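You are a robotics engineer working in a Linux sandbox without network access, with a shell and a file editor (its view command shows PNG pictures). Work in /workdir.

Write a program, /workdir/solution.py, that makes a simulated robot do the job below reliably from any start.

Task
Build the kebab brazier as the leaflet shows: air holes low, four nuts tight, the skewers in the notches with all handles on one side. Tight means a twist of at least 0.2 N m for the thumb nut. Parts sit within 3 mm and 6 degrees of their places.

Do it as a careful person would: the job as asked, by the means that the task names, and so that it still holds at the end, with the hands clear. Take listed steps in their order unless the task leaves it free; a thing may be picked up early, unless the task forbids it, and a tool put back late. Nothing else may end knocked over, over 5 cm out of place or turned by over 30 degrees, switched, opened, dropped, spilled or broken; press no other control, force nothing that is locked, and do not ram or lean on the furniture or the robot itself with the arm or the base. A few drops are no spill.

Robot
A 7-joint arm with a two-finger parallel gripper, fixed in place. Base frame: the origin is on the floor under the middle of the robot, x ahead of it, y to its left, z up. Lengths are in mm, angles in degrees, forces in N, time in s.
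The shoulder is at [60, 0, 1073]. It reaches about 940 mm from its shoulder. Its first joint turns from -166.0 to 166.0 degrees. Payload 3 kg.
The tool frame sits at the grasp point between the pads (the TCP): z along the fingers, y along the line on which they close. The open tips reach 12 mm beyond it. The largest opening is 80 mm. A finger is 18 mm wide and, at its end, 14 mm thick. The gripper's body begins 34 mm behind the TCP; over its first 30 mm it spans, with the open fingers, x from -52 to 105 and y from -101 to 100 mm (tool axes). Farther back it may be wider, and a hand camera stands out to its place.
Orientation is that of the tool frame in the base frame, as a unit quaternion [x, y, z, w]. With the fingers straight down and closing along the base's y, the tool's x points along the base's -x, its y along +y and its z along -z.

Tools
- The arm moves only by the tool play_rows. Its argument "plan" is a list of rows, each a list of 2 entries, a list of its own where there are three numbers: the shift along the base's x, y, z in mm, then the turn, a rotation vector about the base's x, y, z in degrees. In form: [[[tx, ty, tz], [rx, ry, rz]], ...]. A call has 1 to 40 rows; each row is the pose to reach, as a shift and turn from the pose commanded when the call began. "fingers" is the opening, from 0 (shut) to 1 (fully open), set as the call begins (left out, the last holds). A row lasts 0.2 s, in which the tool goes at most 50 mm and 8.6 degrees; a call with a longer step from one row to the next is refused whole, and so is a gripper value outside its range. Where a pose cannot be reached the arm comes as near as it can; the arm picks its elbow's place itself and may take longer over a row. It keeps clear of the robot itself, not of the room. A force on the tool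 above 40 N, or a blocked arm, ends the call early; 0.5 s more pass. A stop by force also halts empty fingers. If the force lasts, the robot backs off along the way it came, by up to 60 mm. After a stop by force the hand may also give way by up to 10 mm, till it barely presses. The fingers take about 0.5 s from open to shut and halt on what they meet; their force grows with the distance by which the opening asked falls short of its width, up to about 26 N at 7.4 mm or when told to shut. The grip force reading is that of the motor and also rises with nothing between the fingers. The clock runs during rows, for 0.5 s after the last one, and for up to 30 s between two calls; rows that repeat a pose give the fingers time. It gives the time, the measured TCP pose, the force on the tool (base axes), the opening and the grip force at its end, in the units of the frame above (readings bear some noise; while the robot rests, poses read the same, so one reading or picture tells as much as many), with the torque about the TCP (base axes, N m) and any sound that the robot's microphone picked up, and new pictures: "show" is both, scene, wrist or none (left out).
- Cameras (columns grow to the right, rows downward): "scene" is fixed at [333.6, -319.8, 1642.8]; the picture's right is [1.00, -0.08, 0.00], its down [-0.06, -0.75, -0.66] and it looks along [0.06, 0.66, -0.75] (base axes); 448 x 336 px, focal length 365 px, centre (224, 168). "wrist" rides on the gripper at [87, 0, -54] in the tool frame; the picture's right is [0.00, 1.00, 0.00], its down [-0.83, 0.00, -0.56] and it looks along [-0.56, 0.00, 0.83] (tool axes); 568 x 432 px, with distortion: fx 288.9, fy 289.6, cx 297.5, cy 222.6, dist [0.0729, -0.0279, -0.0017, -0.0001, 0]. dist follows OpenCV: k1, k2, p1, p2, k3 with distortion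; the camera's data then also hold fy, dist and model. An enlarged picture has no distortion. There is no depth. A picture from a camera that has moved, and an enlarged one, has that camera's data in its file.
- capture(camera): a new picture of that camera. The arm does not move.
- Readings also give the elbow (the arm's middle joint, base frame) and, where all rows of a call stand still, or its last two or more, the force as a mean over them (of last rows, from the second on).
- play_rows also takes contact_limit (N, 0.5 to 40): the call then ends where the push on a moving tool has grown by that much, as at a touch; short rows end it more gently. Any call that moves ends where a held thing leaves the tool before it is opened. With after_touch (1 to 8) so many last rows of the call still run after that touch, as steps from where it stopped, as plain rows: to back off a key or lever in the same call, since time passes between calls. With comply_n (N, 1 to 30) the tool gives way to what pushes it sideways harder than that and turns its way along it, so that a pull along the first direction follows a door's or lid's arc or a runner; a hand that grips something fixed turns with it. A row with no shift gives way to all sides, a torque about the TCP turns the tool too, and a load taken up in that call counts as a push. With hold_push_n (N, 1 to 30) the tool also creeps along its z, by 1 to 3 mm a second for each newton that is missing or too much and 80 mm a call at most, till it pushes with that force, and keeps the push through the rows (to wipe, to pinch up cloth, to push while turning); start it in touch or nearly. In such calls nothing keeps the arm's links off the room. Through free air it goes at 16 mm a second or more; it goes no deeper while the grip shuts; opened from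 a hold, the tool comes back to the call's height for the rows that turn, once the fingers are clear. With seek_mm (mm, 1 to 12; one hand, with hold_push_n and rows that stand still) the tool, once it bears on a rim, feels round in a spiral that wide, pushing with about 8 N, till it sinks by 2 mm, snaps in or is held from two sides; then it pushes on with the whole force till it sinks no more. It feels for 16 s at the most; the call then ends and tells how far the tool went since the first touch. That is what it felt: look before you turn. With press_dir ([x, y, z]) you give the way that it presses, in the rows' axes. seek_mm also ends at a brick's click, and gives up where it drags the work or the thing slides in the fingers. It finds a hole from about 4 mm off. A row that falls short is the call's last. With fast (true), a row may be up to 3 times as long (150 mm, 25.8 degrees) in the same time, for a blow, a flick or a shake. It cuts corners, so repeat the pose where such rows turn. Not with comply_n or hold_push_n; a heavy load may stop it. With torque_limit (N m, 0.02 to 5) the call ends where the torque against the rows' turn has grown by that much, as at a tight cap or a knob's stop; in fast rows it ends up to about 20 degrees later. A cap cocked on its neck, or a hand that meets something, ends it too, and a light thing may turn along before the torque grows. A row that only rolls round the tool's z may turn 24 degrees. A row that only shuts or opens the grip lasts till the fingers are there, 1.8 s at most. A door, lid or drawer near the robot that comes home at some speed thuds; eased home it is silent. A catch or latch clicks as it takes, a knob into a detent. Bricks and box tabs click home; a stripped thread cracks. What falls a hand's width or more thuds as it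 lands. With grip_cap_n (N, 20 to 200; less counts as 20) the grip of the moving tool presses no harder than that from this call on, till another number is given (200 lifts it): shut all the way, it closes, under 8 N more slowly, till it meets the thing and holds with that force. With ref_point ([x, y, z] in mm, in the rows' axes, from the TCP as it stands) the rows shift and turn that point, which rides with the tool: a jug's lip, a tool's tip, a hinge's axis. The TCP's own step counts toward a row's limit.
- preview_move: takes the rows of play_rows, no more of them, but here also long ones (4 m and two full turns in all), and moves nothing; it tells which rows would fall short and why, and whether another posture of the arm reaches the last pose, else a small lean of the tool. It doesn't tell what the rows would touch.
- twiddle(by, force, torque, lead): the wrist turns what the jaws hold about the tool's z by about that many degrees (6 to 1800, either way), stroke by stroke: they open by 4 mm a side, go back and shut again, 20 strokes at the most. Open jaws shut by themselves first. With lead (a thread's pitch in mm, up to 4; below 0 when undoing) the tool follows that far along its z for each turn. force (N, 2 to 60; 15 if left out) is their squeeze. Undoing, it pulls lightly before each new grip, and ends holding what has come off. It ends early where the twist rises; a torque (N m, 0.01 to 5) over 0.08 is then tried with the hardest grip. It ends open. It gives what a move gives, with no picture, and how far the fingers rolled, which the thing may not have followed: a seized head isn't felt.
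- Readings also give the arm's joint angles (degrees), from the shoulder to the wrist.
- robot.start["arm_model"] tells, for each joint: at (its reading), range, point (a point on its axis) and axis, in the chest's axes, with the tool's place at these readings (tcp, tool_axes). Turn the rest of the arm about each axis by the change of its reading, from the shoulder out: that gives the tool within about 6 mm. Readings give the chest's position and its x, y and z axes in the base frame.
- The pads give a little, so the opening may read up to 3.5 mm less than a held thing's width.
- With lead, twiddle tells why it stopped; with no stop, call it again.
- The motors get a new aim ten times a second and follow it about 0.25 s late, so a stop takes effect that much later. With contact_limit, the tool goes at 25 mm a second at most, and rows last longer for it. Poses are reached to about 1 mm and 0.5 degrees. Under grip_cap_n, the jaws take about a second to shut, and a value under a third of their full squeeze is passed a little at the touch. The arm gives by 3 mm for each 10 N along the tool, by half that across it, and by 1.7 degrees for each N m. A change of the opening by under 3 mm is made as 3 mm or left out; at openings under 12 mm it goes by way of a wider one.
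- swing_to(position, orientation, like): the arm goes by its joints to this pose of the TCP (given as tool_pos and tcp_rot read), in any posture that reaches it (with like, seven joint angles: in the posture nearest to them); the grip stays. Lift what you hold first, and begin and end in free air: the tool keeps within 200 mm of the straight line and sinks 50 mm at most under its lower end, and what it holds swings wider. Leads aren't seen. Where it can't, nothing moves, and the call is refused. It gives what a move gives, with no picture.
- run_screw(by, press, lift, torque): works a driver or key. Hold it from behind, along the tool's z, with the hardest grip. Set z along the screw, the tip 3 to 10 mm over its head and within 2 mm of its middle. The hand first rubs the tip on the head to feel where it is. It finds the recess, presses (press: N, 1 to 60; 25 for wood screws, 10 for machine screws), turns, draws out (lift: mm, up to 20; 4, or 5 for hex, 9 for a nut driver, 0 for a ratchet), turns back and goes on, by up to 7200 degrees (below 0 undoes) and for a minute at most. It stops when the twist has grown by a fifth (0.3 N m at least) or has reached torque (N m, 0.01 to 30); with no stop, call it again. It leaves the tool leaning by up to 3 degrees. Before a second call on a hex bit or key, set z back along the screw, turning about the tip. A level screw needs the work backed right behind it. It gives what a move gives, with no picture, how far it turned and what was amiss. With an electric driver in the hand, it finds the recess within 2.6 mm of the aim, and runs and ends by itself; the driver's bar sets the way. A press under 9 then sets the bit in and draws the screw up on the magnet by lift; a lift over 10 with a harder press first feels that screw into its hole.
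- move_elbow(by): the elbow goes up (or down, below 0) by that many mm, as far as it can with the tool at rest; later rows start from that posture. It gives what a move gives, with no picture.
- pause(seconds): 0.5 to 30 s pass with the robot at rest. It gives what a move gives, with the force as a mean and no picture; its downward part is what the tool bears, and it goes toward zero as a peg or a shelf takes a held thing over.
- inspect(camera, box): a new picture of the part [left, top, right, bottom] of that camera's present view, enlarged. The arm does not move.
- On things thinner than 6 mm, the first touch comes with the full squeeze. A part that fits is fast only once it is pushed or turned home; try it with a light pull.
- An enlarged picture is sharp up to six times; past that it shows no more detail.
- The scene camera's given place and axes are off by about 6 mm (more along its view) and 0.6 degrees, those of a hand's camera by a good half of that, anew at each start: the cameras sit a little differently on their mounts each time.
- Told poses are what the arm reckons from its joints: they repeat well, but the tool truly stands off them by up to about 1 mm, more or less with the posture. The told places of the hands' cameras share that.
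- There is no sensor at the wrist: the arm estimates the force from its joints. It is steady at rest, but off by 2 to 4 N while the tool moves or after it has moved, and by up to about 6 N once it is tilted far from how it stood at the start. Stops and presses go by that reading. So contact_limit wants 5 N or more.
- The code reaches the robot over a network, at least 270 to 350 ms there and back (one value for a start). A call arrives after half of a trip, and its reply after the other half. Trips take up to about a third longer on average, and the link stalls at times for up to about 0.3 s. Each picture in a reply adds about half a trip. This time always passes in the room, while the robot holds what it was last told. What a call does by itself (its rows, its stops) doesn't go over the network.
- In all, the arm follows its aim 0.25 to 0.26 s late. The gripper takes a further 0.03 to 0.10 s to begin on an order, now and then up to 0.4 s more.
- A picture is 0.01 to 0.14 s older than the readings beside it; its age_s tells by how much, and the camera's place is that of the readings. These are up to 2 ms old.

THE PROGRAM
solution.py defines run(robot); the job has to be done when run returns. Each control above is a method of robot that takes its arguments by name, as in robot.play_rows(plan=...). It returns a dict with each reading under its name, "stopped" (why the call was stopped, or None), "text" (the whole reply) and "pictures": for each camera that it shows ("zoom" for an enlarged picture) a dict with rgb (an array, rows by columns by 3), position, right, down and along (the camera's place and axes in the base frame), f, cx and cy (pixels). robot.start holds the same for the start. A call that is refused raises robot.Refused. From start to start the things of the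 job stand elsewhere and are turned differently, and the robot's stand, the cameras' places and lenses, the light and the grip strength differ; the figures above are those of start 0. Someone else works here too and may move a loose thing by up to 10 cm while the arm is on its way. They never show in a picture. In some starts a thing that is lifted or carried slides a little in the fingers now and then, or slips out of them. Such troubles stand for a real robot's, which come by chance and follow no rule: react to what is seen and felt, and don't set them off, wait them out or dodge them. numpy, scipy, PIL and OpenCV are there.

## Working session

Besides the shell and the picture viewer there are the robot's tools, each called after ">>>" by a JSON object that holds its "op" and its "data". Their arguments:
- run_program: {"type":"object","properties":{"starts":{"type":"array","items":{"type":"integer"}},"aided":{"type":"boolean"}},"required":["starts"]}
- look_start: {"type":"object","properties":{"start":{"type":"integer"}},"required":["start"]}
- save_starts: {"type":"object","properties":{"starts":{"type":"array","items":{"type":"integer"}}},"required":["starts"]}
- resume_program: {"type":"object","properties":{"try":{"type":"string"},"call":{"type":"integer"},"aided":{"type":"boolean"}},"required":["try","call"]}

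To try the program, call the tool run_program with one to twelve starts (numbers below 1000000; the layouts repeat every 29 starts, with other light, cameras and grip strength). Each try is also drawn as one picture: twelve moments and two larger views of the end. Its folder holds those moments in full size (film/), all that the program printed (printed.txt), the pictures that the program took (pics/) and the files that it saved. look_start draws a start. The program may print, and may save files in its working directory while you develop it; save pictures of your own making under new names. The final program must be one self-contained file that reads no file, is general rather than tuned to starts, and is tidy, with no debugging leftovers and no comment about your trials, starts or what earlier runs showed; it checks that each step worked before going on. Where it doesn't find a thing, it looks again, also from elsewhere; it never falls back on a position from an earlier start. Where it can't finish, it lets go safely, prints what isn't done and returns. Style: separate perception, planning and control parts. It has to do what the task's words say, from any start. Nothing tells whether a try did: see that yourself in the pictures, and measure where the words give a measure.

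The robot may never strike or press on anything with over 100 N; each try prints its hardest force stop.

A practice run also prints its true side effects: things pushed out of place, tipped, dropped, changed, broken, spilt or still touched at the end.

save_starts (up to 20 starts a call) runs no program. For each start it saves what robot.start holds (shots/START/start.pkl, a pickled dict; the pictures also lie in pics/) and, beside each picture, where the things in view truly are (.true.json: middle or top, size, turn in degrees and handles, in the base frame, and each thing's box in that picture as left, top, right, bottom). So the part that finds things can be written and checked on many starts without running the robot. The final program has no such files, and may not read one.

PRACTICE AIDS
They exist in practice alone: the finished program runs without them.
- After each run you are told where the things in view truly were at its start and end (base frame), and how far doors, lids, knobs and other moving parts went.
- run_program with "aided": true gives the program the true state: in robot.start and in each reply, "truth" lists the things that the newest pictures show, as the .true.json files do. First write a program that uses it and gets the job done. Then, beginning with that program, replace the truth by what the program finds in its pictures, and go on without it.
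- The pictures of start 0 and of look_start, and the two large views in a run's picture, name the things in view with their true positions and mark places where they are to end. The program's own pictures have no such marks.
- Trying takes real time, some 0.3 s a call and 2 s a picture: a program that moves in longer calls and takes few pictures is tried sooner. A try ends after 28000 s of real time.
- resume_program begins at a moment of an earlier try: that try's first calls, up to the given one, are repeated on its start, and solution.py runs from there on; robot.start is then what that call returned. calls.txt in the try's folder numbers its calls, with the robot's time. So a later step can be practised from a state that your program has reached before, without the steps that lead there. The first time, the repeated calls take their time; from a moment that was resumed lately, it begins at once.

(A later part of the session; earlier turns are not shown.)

```bash
cd /workdir; wc -l src/*.py; ls runs | tail -20
```

```text
   19 src/00_head.py
  176 src/10_geometry.py
   58 src/15_colours.py
  156 src/20_parts.py
  205 src/30_camera.py
   85 src/35_search.py
   74 src/40_calibration.py
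  162 src/45_scene.py
   29 src/47_tracking.py
   78 src/50_kinematics.py
   44 src/55_grips.py
  270 src/60_planner.py
   78 src/70_arm.py
   71 src/75_survey.py
  156 src/80_handler.py
   60 src/90_builder.py
 1721 total
018_start4
018_start5
018_start6
018_start7
018_start8
018_start9
019_start10
019_start11
019_start12
019_start13
019_start14
019_start15
019_start16
019_start17
019_start18
019_start19
020_start0
020_start2
020_start5
020_start8
```

```bash
cd /workdir; cat src/00_head.py src/10_geometry.py src/15_colours.py src/20_parts.py
```

```text
"""Builds the kebab brazier of the leaflet. Lengths are in mm, angles in degrees, forces in N."""

from collections import namedtuple
from copy import copy
from itertools import product

import cv2
import numpy as np
from scipy.ndimage import gaussian_filter1d, minimum_filter1d
from scipy.spatial import cKDTree
from scipy.spatial.transform import Rotation


class Setback(Exception):
    """Something did not work out; place is where things may no longer be as they were."""

    def __init__(self, reason, place=None):
        super().__init__(reason)
        self.place = place
# ----------------------------------------------------------------------------
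# Geometry: poses are 4 x 4 matrices, shapes are lists of convex vertex sets
# ----------------------------------------------------------------------------

UP = np.array([0.0, 0.0, 1.0])
CUBE = np.array(list(product((-1.0, 1.0), repeat=3)))


def pose(position=(0, 0, 0), rotation=None):
    result = np.eye(4)
    result[:3, 3] = position
    if rotation is not None:
        result[:3, :3] = rotation
    return result


def shift(x=0.0, y=0.0, z=0.0):
    return pose((x, y, z))


def turn(x=0.0, y=0.0, z=0.0):
    """The pose of a rotation vector in degrees."""
    return pose(rotation=cv2.Rodrigues(np.radians([x, y, z]))[0])


def level_pose(x, y, z, yaw):
    return shift(x, y, z) @ turn(z=yaw)


def nudge(step):
    """The pose of a six-vector: shift in mm, then rotation vector in degrees."""
    return shift(*step[:3]) @ turn(*step[3:6])


def inverse(frame):
    return pose(-frame[:3, :3].T @ frame[:3, 3], frame[:3, :3].T)


def transform(frame, points):
    return np.asarray(points, float) @ frame[:3, :3].T + frame[:3, 3]


def rotation_between(start, end):
    """Rotation vector in degrees, base axes, that takes one pose's axes to the other's."""
    return np.degrees(cv2.Rodrigues(end[:3, :3] @ start[:3, :3].T)[0][:, 0])


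def distance(first, second):
    return float(np.linalg.norm(first[:3, 3] - second[:3, 3]))


def angle(first, second):
    return float(np.linalg.norm(rotation_between(first, second)))


def blend(start, end, share):
    rotation = turn(*(rotation_between(start, end) * share))[:3, :3] @ start[:3, :3]
    return pose(start[:3, 3] + (end[:3, 3] - start[:3, 3]) * share, rotation)


def bearing(vector):
    return float(np.degrees(np.arctan2(vector[1], vector[0])))


def yaw_of(frame):
    return bearing(frame[:3, 0])


def tilt_of(frame):
    return float(np.degrees(np.arccos(np.clip(frame[2, 2], -1, 1))))


def heading(degrees):
    return np.array([np.cos(np.radians(degrees)), np.sin(np.radians(degrees)), 0.0])


def wrap(degrees, period=360.0):
    return (degrees + period / 2) % period - period / 2


def unit(vector):
    return vector / (np.linalg.norm(vector, axis=-1, keepdims=True) + 1e-12)


def downward(position, yaw, pitch=0.0, roll=0.0):
    """Tool pose with the fingers down and the camera toward yaw; pitch raises the camera."""
    return level_pose(*position, yaw) @ turn(x=180) @ turn(x=roll) @ turn(y=pitch)


def box(xs, ys, zs):
    return np.array([(x, y, z) for x in xs for y in ys for z in zs], float)


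def lathe(*rings, centre=(0, 0), sides=24):
    """A convex solid of revolution about z, from (radius, z) rings."""
    angles = np.arange(sides) * 2 * np.pi / sides
    return np.vstack([np.c_[centre[0] + radius * np.cos(angles), centre[1] + radius * np.sin(angles),
                            np.full(sides, z)] for radius, z in rings])


def placed(frame, shape):
    return [transform(frame, piece) for piece in shape]


def both(value):
    return (-value, value)


def spaced(low, high, step):
    return np.linspace(low, high, int(np.ceil(abs(high - low) / step - 1e-6)) + 1)


class Solid:
    """A union of boxes, for telling what touches and what hides a point."""

    def __init__(self, frames, halves):
        self.frames = np.reshape(frames, (-1, 4, 4))
        self.halves = np.reshape(halves, (-1, 3))

    @classmethod
    def of(cls, *extents):
        extents = np.array(extents, float)
        return cls([pose(extent.mean(1)) for extent in extents], np.ptp(extents, axis=2) / 2)

    @classmethod
    def union(cls, solids):
        solids = [cls([], []), *solids]
        return cls(np.vstack([solid.frames for solid in solids]), np.vstack([solid.halves for solid in solids]))

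    def __add__(self, other):
        return Solid.union([self, other])

    def at(self, frame):
        return Solid(frame @ self.frames, self.halves)

    def grown(self, margin):
        return Solid(self.frames, np.maximum(self.halves + margin, 0))

    def local(self, points):
        return (np.reshape(points, (1, -1, 3)) - self.frames[:, None, :3, 3]) @ self.frames[:, :3, :3]

    def corners(self):
        return list((CUBE * self.halves[:, None]) @ self.frames[:, :3, :3].swapaxes(1, 2) + self.frames[:, None, :3, 3])

    def skin(self, step):
        """Points all over the surface."""
        points = []
        for frame, half in zip(self.frames, self.halves):
            lines = [spaced(-size, size, step) for size in half]
            for axis in range(3):
                points.append(transform(frame, box(*lines[:axis], both(half[axis]), *lines[axis + 1:])))
        return np.unique(np.round(np.vstack(points), 2), axis=0)

    def gap(self, columns):
        """The least distance to any of the points (3 x n); below 0 if one lies inside."""
        axes = self.frames[:, :3, :3].swapaxes(1, 2)
        beyond = np.abs(axes @ columns - axes @ self.frames[:, :3, 3:]) - self.halves[:, :, None]
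        depth = beyond.max(1).min(initial=np.inf)
        return float(depth if depth <= 0 else np.sqrt((np.maximum(beyond, 0) ** 2).sum(1).min(initial=np.inf)))

    def contains(self, points):
        return np.any(np.all(np.abs(self.local(points)) <= self.halves[:, None], axis=2), axis=0)

    def hides(self, eye, points, margin=0.0):
        start = self.local(eye)
        way = self.local(points) - start + 1e-9
        reach = (self.halves[:, None] + margin) / np.abs(way)
        enter, leave = (-start / way - reach).max(2), (-start / way + reach).min(2)
        return np.any((enter < leave) & (enter < 1) & (leave > 0), axis=0)


NOTHING = Solid.union([])


def lowest(solid):
    return np.vstack(solid.corners())[:, 2].min()
# ----------------------------------------------------------------------------
# Colours, in pictures that are balanced to make the table a neutral 1
# ----------------------------------------------------------------------------

Colour = namedtuple("Colour", "likeness contrast")


def ramp(value, none, full):
    return np.clip((value - none) / (full - none), 0, 1)


def excess(rgb, first, second):
    return (rgb[..., first] - rgb[..., second]) / (rgb[..., first] + rgb[..., second] + 0.08)


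def tinted(rgb, lowest, highest, strength):
    """Likeness to a warm colour whose hue (0 red, 90 yellow) lies in a range."""
    reddish, yellowish = excess(rgb, 0, 1), excess(rgb, 1, 2)
    hue = np.degrees(np.arctan2(yellowish, reddish))
    return (ramp(np.hypot(reddish, yellowish), 0.6 * strength, strength)
            * ramp(hue, lowest - 4, lowest + 4) * ramp(hue, highest + 4, highest - 4))


def logarithm(rgb):
    return np.log(np.maximum(rgb, 0) + 0.05)


def darkness(rgb):
    return -logarithm(rgb.mean(-1)) / 1.4


def gleam(rgb):
    """Likeness to a thin line that is colder and lighter than both its sides."""
    return ramp(cv2.morphologyEx(excess(rgb, 2, 0) - 0.3 * darkness(rgb), cv2.MORPH_TOPHAT, np.ones((9, 9))), 0.03, 0.15)


def glinting(measure):
    """A measure with the pale highlights in it filled in."""
    disc = cv2.getStructuringElement(cv2.MORPH_ELLIPSE, (15, 15))

    def filled(rgb):
        plain = measure(rgb).astype(np.float32)
        return plain + ramp(rgb.mean(-1), 0.9, 1.1) * (cv2.morphologyEx(plain, cv2.MORPH_CLOSE, disc) - plain)

    return filled


BLACK = Colour(lambda rgb: ramp(rgb.mean(-1), 0.62, 0.45) * ramp(excess(rgb, 0, 2), 0.15, 0.05), darkness)
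INK = Colour(lambda rgb: ramp(rgb.mean(-1), 0.75, 0.5), darkness)
RED = Colour(lambda rgb: tinted(rgb, -40, 30, 0.3), lambda rgb: 2 * excess(rgb, 0, 1))
BROWN = Colour(lambda rgb: tinted(rgb, 33, 60, 0.2), lambda rgb: 2.5 * excess(rgb, 0, 1) + 0.5 * darkness(rgb))
WOOD = Colour(lambda rgb: tinted(rgb, 50, 82, 0.22), lambda rgb: 1.8 * excess(rgb, 0, 2) + 0.3 * darkness(rgb))
BRASS = Colour(glinting(lambda rgb: tinted(rgb, 72, 100, 0.2)),
               glinting(lambda rgb: 0.7 * np.tanh(4 * excess(rgb, 1, 2))))
STEEL = Colour(lambda rgb: ramp(excess(rgb, 2, 0), 0.02, 0.06) * ramp(rgb.mean(-1), 0.3, 0.45),
               lambda rgb: 2.5 * excess(rgb, 2, 0))
GLEAM = Colour(gleam, STEEL.contrast)
MIRROR = Colour(None, None)
# ----------------------------------------------------------------------------
# The things of the job. Each has its origin under its middle and x along its length.
# ----------------------------------------------------------------------------

Feature = namedtuple("Feature", "shape colour")
Patch = namedtuple("Patch", "solid colour")
CORNERS = [(1, 1), (-1, 1), (-1, -1), (1, -1)]
ROD_X, ROD_Y, ROD_TOP = 115.0, 55.0, 100.0
FLOOR = 18.0
WALL = 62.0
NOTCH_PITCH = 38.0
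SLOT_PITCH = 42.0
NUT_TRAVEL = 6.8


class Kind:
    """What one kind of thing looks like and takes up."""

    def __init__(self, name, solid, features, patches, folds=2, stances=(np.eye(4),)):
        self.name = name
        self.solid = solid
        self.features = features
        self.patches = patches
        self.folds = folds
        self.stances = list(stances)
        corners = np.vstack(solid.corners())
        self.middle = (corners.min(0) + corners.max(0)) / 2
        self.size = np.ptp(corners, axis=0)
        self.skin = solid.skin(10.0 if self.size.max() > 300 else 5.0)

    def twins(self, frame):
        """The poses in which the thing looks the same."""
        return [frame @ turn(z=360 * index / self.folds) for index in range(self.folds)]


class Thing:
    """One thing; its carrier is the base or the rack, if it sits in one of them."""

    def __init__(self, kind, frame, carrier=None):
        self.kind = kind
        self.pose = self.home = frame
        self.carrier = carrier

    @property
    def centre(self):
        return transform(self.pose, self.kind.middle)

    @property
    def solid(self):
        return self.kind.solid.at(self.pose)

    @property
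    def skin(self):
        return transform(self.pose, self.kind.skin)


def base_kind():
    tray = Solid.of((both(130.6), both(71), (13.7, 23.5)))
    rods = Solid.of(*[((ROD_X * x - 3, ROD_X * x + 3), (ROD_Y * y - 3, ROD_Y * y + 3), (FLOOR, ROD_TOP))
                      for x, y in CORNERS])
    return Kind("base", tray + rods, [Feature(tray.corners(), BLACK)], [Patch(tray, BLACK)])


def post_kind():
    block = np.vstack([box((2.5, 11), (2.5, 11), (0, 53)), box((3.8, 9.7), (3.8, 9.7), [WALL])])
    shape = [block * (x, y, 1) for x, y in CORNERS] + [lathe((6, 0), (6, 61))]
    solid = Solid.of((both(11), both(11), (0, WALL)))
    return Kind("post", solid, [Feature(shape, RED)], [Patch(solid, RED)], folds=4)


def plate_kind(name, length):
    solid = Solid.of((both(length / 2), both(1.5), (0, 60)))
    edge = box(both(length / 2), both(1.5), (59.9, 60))
    return Kind(name, solid, [Feature([edge], STEEL), Feature(solid.corners(), MIRROR)], [Patch(solid, STEEL)])


def grate_kind():
    bars = Solid.of((both(100), both(42), (0, 12)))
    handle = Solid.of((both(34), both(4), (12, 51)))
    return Kind("grate", bars + handle, [Feature(bars.corners(), BLACK)], [Patch(bars, BLACK)])


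def rail_kind():
    bar = Solid.of((both(127), both(11), (0, 6)))
    ends = np.r_[-102.5, NOTCH_PITCH * np.arange(-2, 3), 102.5]
    teeth = [np.vstack([box((left + 3.5, right - 3.5), both(3), (6, 13)), box((left + 7.5, right - 7.5), both(3), [18])])
             for left, right in zip(ends, ends[1:])]
    return Kind("rail", bar + Solid.of((both(99), both(3), (6, 18))), [Feature(bar.corners() + teeth, BLACK)],
                [Patch(bar, BLACK)])


def nut_kind():
    shape = [lathe((13.3, 14.5), (13.3, 24), (11.2, 26)), lathe((7, 0), (7, 15)), lathe((9, 0), (9, 5))]
    head = Solid.of((both(13.5), both(8), (14.5, 26)), (both(8), both(13.5), (14.5, 26)))
    return Kind("nut", head + Solid.of((both(8), both(8), (0, 14.5))), [Feature(shape, BRASS)],
                [Patch(head, BRASS)], folds=24)


def skewer_kind():
    """Unlike the others, a skewer has its origin on its axis. The point is at +x."""
    handle = Solid.of(((-120.5, -57), both(8), both(8)))
    blade = Solid.of(((-57, 120), both(2.5), both(2.5)))
    grip = transform(turn(y=90), lathe((6, -120.5), (8, -117), (8, -60), (6.5, -57)))
    steel = np.vstack([box((-57, 108), both(2.5), both(2.5)), [(120, 0, 0)]])
    stances = [shift(-90, 0, height) @ turn(y=dip) @ shift(90) for height, dip in ((9, 1.9), (24.5, 0), (13, -12))]
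    return Kind("skewer", handle + blade, [Feature([grip], BROWN), Feature([steel], MIRROR)],
                [Patch(handle, BROWN)], 1, stances)


def rack_kind():
    bars = Solid.of(*[(both(114), (SLOT_PITCH * slot + side * 2.1, SLOT_PITCH * slot + side * 12)[::side], (0, 22))
                      for slot in (-1, 0, 1) for side in (-1, 1)])
    whole = Solid.of((both(114), both(54), (0, 22)))
    middle_plate = Solid.of((both(108), both(1.5), (64, 65)))
    return Kind("rack", bars + Solid.of((both(114), both(54), (0, 5))), [Feature(whole.corners(), WOOD)],
                [Patch(whole, WOOD), Patch(middle_plate, GLEAM)])


def rest_kind():
    bars = Solid.of(*[(both(104), (55 * side - 7, 55 * side + 7), (0, 22)) for side in (-1, 1)],
                    *[((86 * side - 7, 86 * side + 7), both(48), (0, 10)) for side in (-1, 1)])
    return Kind("skewer rest", bars, [Feature(bars.corners(), WOOD)], [Patch(bars, WOOD)])


def leaflet_kind():
    lean = turn(x=60)
    sheet = Solid.of((both(214), (0, 305), (-4, 0))).at(lean)
    figures = Solid.of(((65, 140), (33, 75), (0, 0)), ((-147, -57), (25, 80), (0, 0))).at(lean)
    face = transform(lean, box(both(214), (0, 305), [0]))
    return Kind("leaflet", sheet, [Feature([face], MIRROR)], [Patch(figures, INK)], folds=1)


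BASE, POST, GRATE, RAIL, NUT, SKEWER = base_kind(), post_kind(), grate_kind(), rail_kind(), nut_kind(), skewer_kind()
LONG_PLATE, SHORT_PLATE = plate_kind("long plate", 216), plate_kind("short plate", 96)
PLATES = (LONG_PLATE, SHORT_PLATE)
RACK, REST, LEAFLET = rack_kind(), rest_kind(), leaflet_kind()
RACK_LOAD = [(LONG_PLATE, shift(0, 0, 5)), (LONG_PLATE, shift(0, SLOT_PITCH, 5)),
             (SHORT_PLATE, shift(-64, -SLOT_PITCH, 5)), (SHORT_PLATE, shift(64, -SLOT_PITCH, 5))]


def pad_solid(opening):
    return Solid.of(*[(both(9), (side * opening / 2, side * (opening / 2 + 9.1))[::side], (-4.7, 10.05))
                      for side in (-1, 1)])


def finger_solid(opening):
    half = opening / 2
    return Solid.of(*[extent for side in (-1, 1) for extent in (
        (both(9), (side * half, side * (half + 14))[::side], (-5, 12)),
        (both(9), (side * (half + 5), side * (half + 21))[::side], (-15, -5)),
        (both(10), (side * (half + 5), side * (half + 26))[::side], (-34, -15)))])


HAND_BODY = Solid.of((both(24), both(101), (-50, -34)), (both(32), both(101), (-105, -50)),
                     ((-52, -30), both(16), (-72, -35)), ((72, 110), both(16), (-80, -46)),
                     ((30, 80), both(10), (-95, -60)), (both(55), both(55), (-260, -105)))
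```

```bash
cd /workdir; cat src/30_camera.py src/35_search.py src/40_calibration.py
```

```text
# ----------------------------------------------------------------------------
# Perception: pictures, and the fit of a known shape to its outline in them
# ----------------------------------------------------------------------------

class View:
    """A straightened, balanced picture with its camera's pose and what of the hand is in the way."""

    def __init__(self, picture, correction=np.eye(4), balance=np.ones(3), hand=NOTHING):
        self.focal = np.array([picture["f"], picture.get("fy", picture["f"])], float)
        self.centre = np.array([picture["cx"], picture["cy"]], float) - 0.5
        self.size = np.array(picture["rgb"].shape[1::-1])
        self.matrix = np.r_[np.c_[np.diag(self.focal), self.centre], [UP]]
        columns, rows = cv2.initUndistortRectifyMap(self.matrix, np.array(picture.get("dist", np.zeros(5)), float),
                                                    None, self.matrix, tuple(self.size), cv2.CV_32FC1)
        straight = cv2.remap(picture["rgb"], columns, rows, cv2.INTER_CUBIC, borderMode=cv2.BORDER_REPLICATE)
        self.rgb = straight.astype(np.float32) * np.float32(balance)
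        self.valid = (columns > 1) & (columns < self.size[0] - 2) & (rows > 1) & (rows < self.size[1] - 2)
        left, _, right = np.linalg.svd(np.array([picture["right"], picture["down"], picture["along"]], float).T)
        self.told = pose(picture["position"], left @ right)
        self.pose = self.told @ correction
        self.hand = hand
        self.cues = {}

    @property
    def position(self):
        return self.pose[:3, 3]

    def cue(self, measure):
        if measure not in self.cues:
            self.cues[measure] = measure(cv2.GaussianBlur(self.rgb, (0, 0), 0.7)).astype(np.float32)
        return self.cues[measure]

    def pixels(self, local):
        return local[..., :2] / np.maximum(local[..., 2:], 1e-3) * self.focal + self.centre

    def project(self, points):
        return self.pixels(transform(inverse(self.pose), points))

    def rays(self, pixels):
        """Directions in the camera's frame, 1 deep."""
        return np.c_[(np.reshape(pixels, (-1, 2)) - self.centre) / self.focal, np.ones(np.size(pixels) // 2)]

    def at_height(self, pixels, height):
        rays = self.rays(pixels) @ self.pose[:3, :3].T
        return self.position + rays * ((height - self.position[2]) / np.minimum(rays[:, 2], -1e-3))[:, None]

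    def pixel_size(self, point):
        return float(np.linalg.norm(point - self.position) / self.focal[0])

    def mask(self, solid):
        """The pixels that a solid covers."""
        image = np.zeros(self.rgb.shape[:2], np.uint8)
        for corners in map(rim, solid.at(inverse(self.pose)).corners()):
            if corners is not None:
                cv2.fillConvexPoly(image, np.round(np.clip(self.pixels(corners), -3e4, 3e4)).astype(np.int32), 1)
        return image

    def clear(self):
        """1 where the picture shows the room, 0 where it shows the hand or nothing."""
        if "clear" not in self.cues:
            blocked = cv2.dilate(self.mask(self.hand), np.ones((5, 5), np.uint8)) > 0
            self.cues["clear"] = (self.valid & ~blocked).astype(np.float32)
        return self.cues["clear"]


def sample(image, pixels):
    """Interpolated values at pixels; 0 outside of the picture."""
    pixels = np.atleast_2d(np.float32(np.clip(pixels, -100, 1e4)))
    if not pixels.size:
        return np.zeros(pixels.shape[:-1] + image.shape[2:])
    values = cv2.remap(image, pixels.reshape(len(pixels), -1, 2), None, cv2.INTER_LINEAR)
    return values.reshape(pixels.shape[:-1] + image.shape[2:])


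def rim(piece, near=8.0):
    """The corners, in order, of the outline of a convex piece that is given in a camera's frame."""
    ahead, behind = piece[piece[:, 2] >= near], piece[piece[:, 2] < near]
    if len(ahead) and len(behind):
        share = (ahead[:, None, 2:] - near) / (ahead[:, None, 2:] - behind[None, :, 2:])
        ahead = np.vstack([ahead, (ahead[:, None] * (1 - share) + behind[None] * share).reshape(-1, 3)])
    if len(ahead) < 3:
        return None
    order = cv2.convexHull((1000 * ahead[:, :2] / ahead[:, 2:]).astype(np.float32), returnPoints=False)[:, 0]
    return ahead[order] if len(order) > 2 else None


def outline(view, shape, frame, others=NOTHING, spacing=4.0):
    """Points of a shape's visible outline (in its own frame), their pixels and outward normals."""
    to_camera = inverse(view.pose) @ frame
    rims = [corners for corners in map(rim, placed(to_camera, shape)) if corners is not None]
    flats = [view.pixels(corners) for corners in rims]
    sides = [np.roll(flat, -1, 0) - flat for flat in flats]
    outwards = [unit(np.c_[side[:, 1], -side[:, 0]]) for side in sides]
    points, normals, owners = [np.zeros((0, 3))], [np.zeros((0, 2))], [np.zeros(0)]
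    for index, (corners, side) in enumerate(zip(rims, sides)):
        run = np.r_[0, np.cumsum(np.linalg.norm(side, axis=1))]
        marks = np.arange(min(spacing, run[-1]) / 2, run[-1], spacing)
        first = np.clip(np.searchsorted(run, marks) - 1, 0, None)
        start, end = corners[first], np.roll(corners, -1, 0)[first]
        share = ((marks - run[first]) / np.diff(run)[first])[:, None]
        share = share / end[:, 2:] / (share / end[:, 2:] + (1 - share) / start[:, 2:])
        points.append(start + (end - start) * share)
        normals.append(outwards[index][first])
        owners.append(np.full(len(marks), index))
    points, normals, owners = map(np.concatenate, (points, normals, owners))
    pixels = view.pixels(points)
    keep = sample(view.clear(), pixels[:, None] + normals[:, None] * [[-3], [3]]).min(1, initial=1) > 0.99
    for index, (flat, outward) in enumerate(zip(flats, outwards)):
        keep &= (owners == index) | np.any((pixels + 2.5 * normals) @ outward.T > np.sum(flat * outward, 1), axis=1)
    keep[keep] = ~others.hides(view.position, transform(view.pose, points[keep]), 1.0)
    return transform(inverse(to_camera), points[keep]), pixels[keep], normals[keep]


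def find_edges(view, colour, pixels, normals, reach):
    """How far along each normal the colour ends, in pixels; NaN where no edge shows."""
    if not len(pixels):
        return np.zeros(0)
    steps = np.arange(-np.ceil(reach) - 4, np.ceil(reach) + 4.1, 0.5)
    lines = pixels[:, None] + normals[:, None] * steps[None, :, None]
    if colour is MIRROR:
        slopes = gaussian_filter1d(sample(view.cue(logarithm), lines), 2.0, axis=1, order=1)
        drop = 7.0 * np.linalg.norm(slopes + 1.5 * (slopes - slopes.mean(2, keepdims=True)), axis=2)
    else:
        drop = -6.5 * gaussian_filter1d(sample(view.cue(colour.contrast), lines), 2.0, axis=1, order=1)
    usable = minimum_filter1d(sample(view.clear(), lines), 9, axis=1) > 0.99
    peaks = usable & (np.abs(steps) <= reach) & (drop >= np.roll(drop, 1, 1)) & (drop >= np.roll(drop, -1, 1))
    merit = np.where(peaks, drop, 0) * (1 - 0.4 * np.abs(steps) / reach)
    best = np.clip(merit.argmax(1), 8, len(steps) - 9)
    rows = np.arange(len(best))[:, None]
    found = merit.max(1) > 0.12

    # Colour ratios are not linear in the blur, so the edge itself is placed by plain intensity.
    window = sample(view.rgb, lines)[rows, best[:, None] + np.arange(-8, 9)]
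    contrast = unit(window[:, 2:5].mean(1) - window[:, 12:15].mean(1))
    slope = -gaussian_filter1d(np.einsum("nsc,nc->ns", window, contrast), 1.4, axis=1, order=1)
    peak = slope[:, 5:12].argmax(1) + 5
    before, at, after = slope[rows, peak[:, None] + np.arange(-1, 2)].T
    fraction = np.clip(0.5 * (before - after) / np.minimum(before - 2 * at + after, -1e-6), -1, 1)
    return np.where(found, steps[best] + 0.5 * (peak - 8 + fraction), np.nan)


Edges = namedtuple("Edges", "points pixels normals")
Fit = namedtuple("Fit", "pose support count")


def match_outline(view, features, frame, reach, others=NOTHING):
    """The edges near the expected outlines, and the number of outline points that were tried."""
    matches, tried = [], 0
    for feature in features:
        points, pixels, normals = outline(view, feature.shape, frame, others)
        offsets = find_edges(view, feature.colour, pixels, normals, reach)
        good = np.isfinite(offsets)
        matches.append((points[good], (pixels + normals * offsets[:, None])[good], normals[good]))
        tried += len(points)
    return Edges(*map(np.vstack, zip(*matches))), tried


def edge_errors(view, to_camera, edges):
    return np.sum((view.pixels(transform(to_camera, edges.points)) - edges.pixels) * edges.normals, axis=1)


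def robust_solve(errors, start, spread, scale, rounds=4):
    """Gauss-Newton with outliers weighted down and a prior of that spread about zero."""
    values = np.array(start, float)
    prior = 1.0 / np.asarray(spread, float) ** 2
    error = errors(values)
    jacobian = np.stack([(errors(values + 0.01 * axis) - error) / 0.01 for axis in np.eye(len(values))], 1)
    for _ in range(rounds):
        weighted = jacobian.T / (1 + (error / scale) ** 2) ** 2 / max(scale, 1.0) ** 2
        values -= np.linalg.solve(weighted @ jacobian + np.diag(prior), weighted @ error + prior * values)
        error = errors(values)
    return values


def fit_pose(views, features, guess, spread, search, pivot=np.eye(4), others=NOTHING):
    """Refine a thing's pose from its outlines.

    spread is the expected error of the guess along and about the axes of pivot (a frame on the
    thing), 0 where it is exact. search is how far off, in mm, the outline may lie at first.
    """
    spread = np.asarray(spread, float)
    free = spread > 0

    def moved(values):
        step = np.zeros(6)
        step[free] = values
        return guess @ pivot @ nudge(step) @ inverse(pivot)

    def errors(values):
        frame = moved(values)
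        return np.concatenate([edge_errors(view, camera @ frame, edges)
                               for view, camera, (edges, _) in zip(views, cameras, matches)])

    cameras = [inverse(view.pose) for view in views]
    grains = [view.pixel_size(transform(guess, pivot[:3, 3])) for view in views]
    finest = min(grains, default=1.0)
    values = np.zeros(free.sum())
    for reach in np.geomspace(max(search / finest, 3.0), 2.5, 2 + int(np.log2(1 + search / finest))):
        matches = [match_outline(view, features, moved(values), max(reach * finest / grain, 2.5), others)
                   for view, grain in zip(views, grains)]
        if sum(len(edges.points) for edges, _ in matches) < 6:
            return Fit(guess, 0.0, 0)
        values = robust_solve(errors, values, spread[free], max(0.55 * reach, 0.8))
    count = int(np.sum(np.abs(errors(values)) < max(1.2, 0.25 / finest)))
    return Fit(moved(values), count / sum(tried for _, tried in matches), count)
# ----------------------------------------------------------------------------
# Perception: finding things by the colours that several pictures agree on
# ----------------------------------------------------------------------------

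def spread_out(points, count):
    """Some of the points, as far from each other as may be."""
    chosen = [int(np.linalg.norm(points - points.mean(0), axis=1).argmin())]
    gaps = np.full(len(points), np.inf)
    while len(chosen) < min(count, len(points)):
        gaps = np.minimum(gaps, np.linalg.norm(points - points[chosen[-1]], axis=1))
        chosen.append(int(gaps.argmax()))
    return points[chosen]


def probe_points(patch, margin=7.0, count=30):
    """Points within a coloured solid and points just beside it, as seen from above."""
    within = patch.grown(-3).skin(4.0)
    skin = patch.skin(3.0)
    around = (skin[:, None] + margin * np.array([heading(way) for way in range(0, 360, 45)])).reshape(-1, 3)
    beside = around[cKDTree(skin[:, :2]).query(around[:, :2])[0] > margin - 1]
    return spread_out(within, count), spread_out(beside, count)


class ColourSpace:
    """How much each point over the table looks like a colour, as a mean over the pictures that show it."""

    STOREY = 4.0

    def __init__(self, views, centre, reach, height=104.0, cell=2.5):
        self.views = views
        self.origin = np.array(centre, float) - (reach, reach, 0)
        self.step = np.array([cell, cell, self.STOREY])
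        self.shape = np.array([2 * reach / cell + 1, 2 * reach / cell + 1, height / self.STOREY + 1]).astype(int)
        self.volumes = {}
        self.coverage = self.gather([view.clear() for view in views], 20.0)

    def gather(self, images, gain, divisor=None):
        volume = np.zeros(self.shape[::-1], np.uint8)
        for storey in range(self.shape[2]):
            plane = np.c_[np.diag(self.step)[:, :2], self.origin + UP * storey * self.STOREY]
            total = np.zeros(self.shape[1::-1], np.float32)
            for view, image in zip(self.views, images):
                mapping = view.matrix @ inverse(view.pose)[:3] @ np.vstack([plane, UP])
                total += cv2.warpPerspective(image, mapping, tuple(self.shape[:2]),
                                             flags=cv2.INTER_LINEAR | cv2.WARP_INVERSE_MAP)
            volume[storey] = np.clip(total * gain / (1 if divisor is None else np.maximum(divisor[storey], 10)), 0, 255)
        return volume

    def volume(self, colour):
        if colour not in self.volumes:
            images = [view.cue(colour.likeness) * view.clear() for view in self.views]
            self.volumes[colour] = self.gather(images, 255 * 20.0, self.coverage)
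        return self.volumes[colour]

    def cells(self, points):
        cells = np.clip(np.rint((points - self.origin) / self.step).astype(int), 0, self.shape - 1)
        return (cells[..., 2] * self.shape[1] + cells[..., 1]) * self.shape[0] + cells[..., 0]

    def search(self, patches, stance, folds, least=0.25):
        """Poses of a stance that put the patches on their colours, with their scores, the best first."""
        solids = [patch.solid.at(stance) for patch in patches]
        probes = [probe_points(solid, 3 * self.step[0]) for solid in solids]
        anchor = probes[0][0][0]
        storey = int(np.clip(round(anchor[2] / self.STOREY), 0, self.shape[2] - 1))
        rows, columns = np.nonzero(self.volume(patches[0].colour)[storey] > 100)
        chosen = (rows + columns) % 2 == 0 if len(rows) > 3000 else slice(None)
        seeds = np.c_[columns, rows, 0 * rows][chosen] * self.step + self.origin
        to_anchor = shift(-anchor[0], -anchor[1])
        radius = np.linalg.norm((probes[0][1] - anchor)[:, :2], axis=1).max()
        yaws = np.arange(0, 360 / folds, np.degrees(1.6 * self.step[0] / radius))
        middle = self.origin + self.step * (self.shape // 2) * (1, 1, 0)
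        starts = self.cells(seeds)[:, None] - self.cells(middle)
        scores = np.zeros((len(yaws), len(seeds)))
        for (index, yaw), (patch, sides) in product(enumerate(yaws), zip(patches, probes)):
            for sign, points in zip((1, -1), sides):
                cells = starts + self.cells(transform(level_pose(*middle, yaw) @ to_anchor, points))
                scores[index] += sign * self.volume(patch.colour).take(cells, mode="clip").mean(1)
        best, turns, found = scores.max(0) / 255 / len(patches), yaws[scores.argmax(0)], []
        while len(best) and best.max() > least and len(found) < 25:
            index = best.argmax()
            frame = level_pose(*seeds[index], turns[index]) @ to_anchor
            found.append((float(best[index]), frame @ stance))
            best[solids[0].at(frame).grown(6).contains(seeds + UP * anchor[2])] = 0
            best[index] = 0
        return found
# ----------------------------------------------------------------------------
# Perception: where the hand's camera truly sits
# ----------------------------------------------------------------------------

Shot = namedtuple("Shot", "picture tool opening")


def table_balance(pictures, centre):
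    """Gains that make the table round a point neutral and about 1 bright."""
    around = box(spaced(-250, 250, 8), spaced(-200, 200, 8), [0]) @ turn(z=bearing(centre) + 90)[:3, :3].T + centre
    colours = np.vstack([sample(view.rgb, view.project(around)) for view in map(View, pictures)])
    colours = colours[colours.min(1) > 0]
    brightness = colours.mean(1)
    return 1.1 / np.median(colours[brightness >= np.median(brightness)], axis=0)


def pad_view(shots, balance):
    """The pads on a light ground, merged from many pictures, with the camera shifted so that they fit."""
    picture, tool, opening = shots[0]
    merged = np.percentile([shot.picture["rgb"] for shot in shots], 85, axis=0).astype(np.float32)
    view = View(dict(picture, rgb=merged), balance=balance)
    brightness = view.rgb.mean(2)
    expected = [view.mask(Solid(frame, half).at(tool))
                for frame, half in zip(pad_solid(opening).frames, pad_solid(opening).halves)]
    seen = []
    for mask in expected:
        window = cv2.dilate(mask, np.ones((91, 91), np.uint8)) > 0
        dark = window & (brightness < np.percentile(brightness[window], (8, 40)).mean())
        _, labels, sizes, _ = cv2.connectedComponentsWithStats(dark.astype(np.uint8))
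        if len(sizes) < 2:
            raise Setback("the pads do not show")
        seen.append(labels == 1 + sizes[1:, cv2.CC_STAT_AREA].argmax())

    def midpoint(masks):
        rays = view.rays([np.argwhere(mask).mean(0)[::-1] for mask in masks])
        return rays.mean(0) * (opening + 9) / abs(rays[1, 0] - rays[0, 0])

    view.pose = view.told @ pose(midpoint(expected) - midpoint(seen))
    view.hand = Solid.of((both(10), both(opening / 2 + 2), (-5, 13))).at(tool)
    return view


def calibrate(views, pads, shot, base):
    """The correction of the camera's told pose and the base's pose, from the outlines of base and pads."""
    first = inverse(pads.told) @ pads.pose
    half = shot.opening / 2
    outer = [np.vstack([box([9], (half, half + 9.09), (-4.68, 10.04)), box([-9], (half, half + 8.1), [-4.68])])]
    pad_features = [Feature([piece * (1, side, 1) for piece in outer for side in (-1, 1)], BLACK)]
    spread = np.r_[[3, 3, 3, 0.5, 0.5, 0.5], [10, 10, 10, 5], [0.5, 0.5, 0.5, 0.06, 0.06, 0.06] * len(views)]

    def unpack(values):
        correction = first @ nudge(values[:6])
        cameras = [view.told @ nudge(own) @ correction for view, own in zip(views, values[10:].reshape(-1, 6))]
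        frame = base @ level_pose(*values[6:10])
        return correction, cameras + [pads.told @ correction], [frame] * len(views) + [shot.tool]

    def errors(values):
        return np.concatenate([edge_errors(view, inverse(camera) @ frame, edges)
                               for view, edges, camera, frame in zip(everything, matches, *unpack(values)[1:])])

    everything = views + [pads]
    values = np.zeros(len(spread))
    for reach in (10, 6, 3, 2.5):
        matches = []
        for view, camera, frame in zip(everything, *unpack(values)[1:]):
            view.pose = camera
            matches.append(match_outline(view, pad_features if view is pads else BASE.features, frame, reach)[0])
        values = robust_solve(errors, values, spread, max(0.55 * reach, 0.8))
    correction, cameras, frames = unpack(values)
    for view, camera in zip(everything, cameras):
        view.pose = camera
    if np.median(np.abs(errors(values))) > 0.6:
        raise Setback("the pictures of the base do not agree")
    return correction, frames[0]
```

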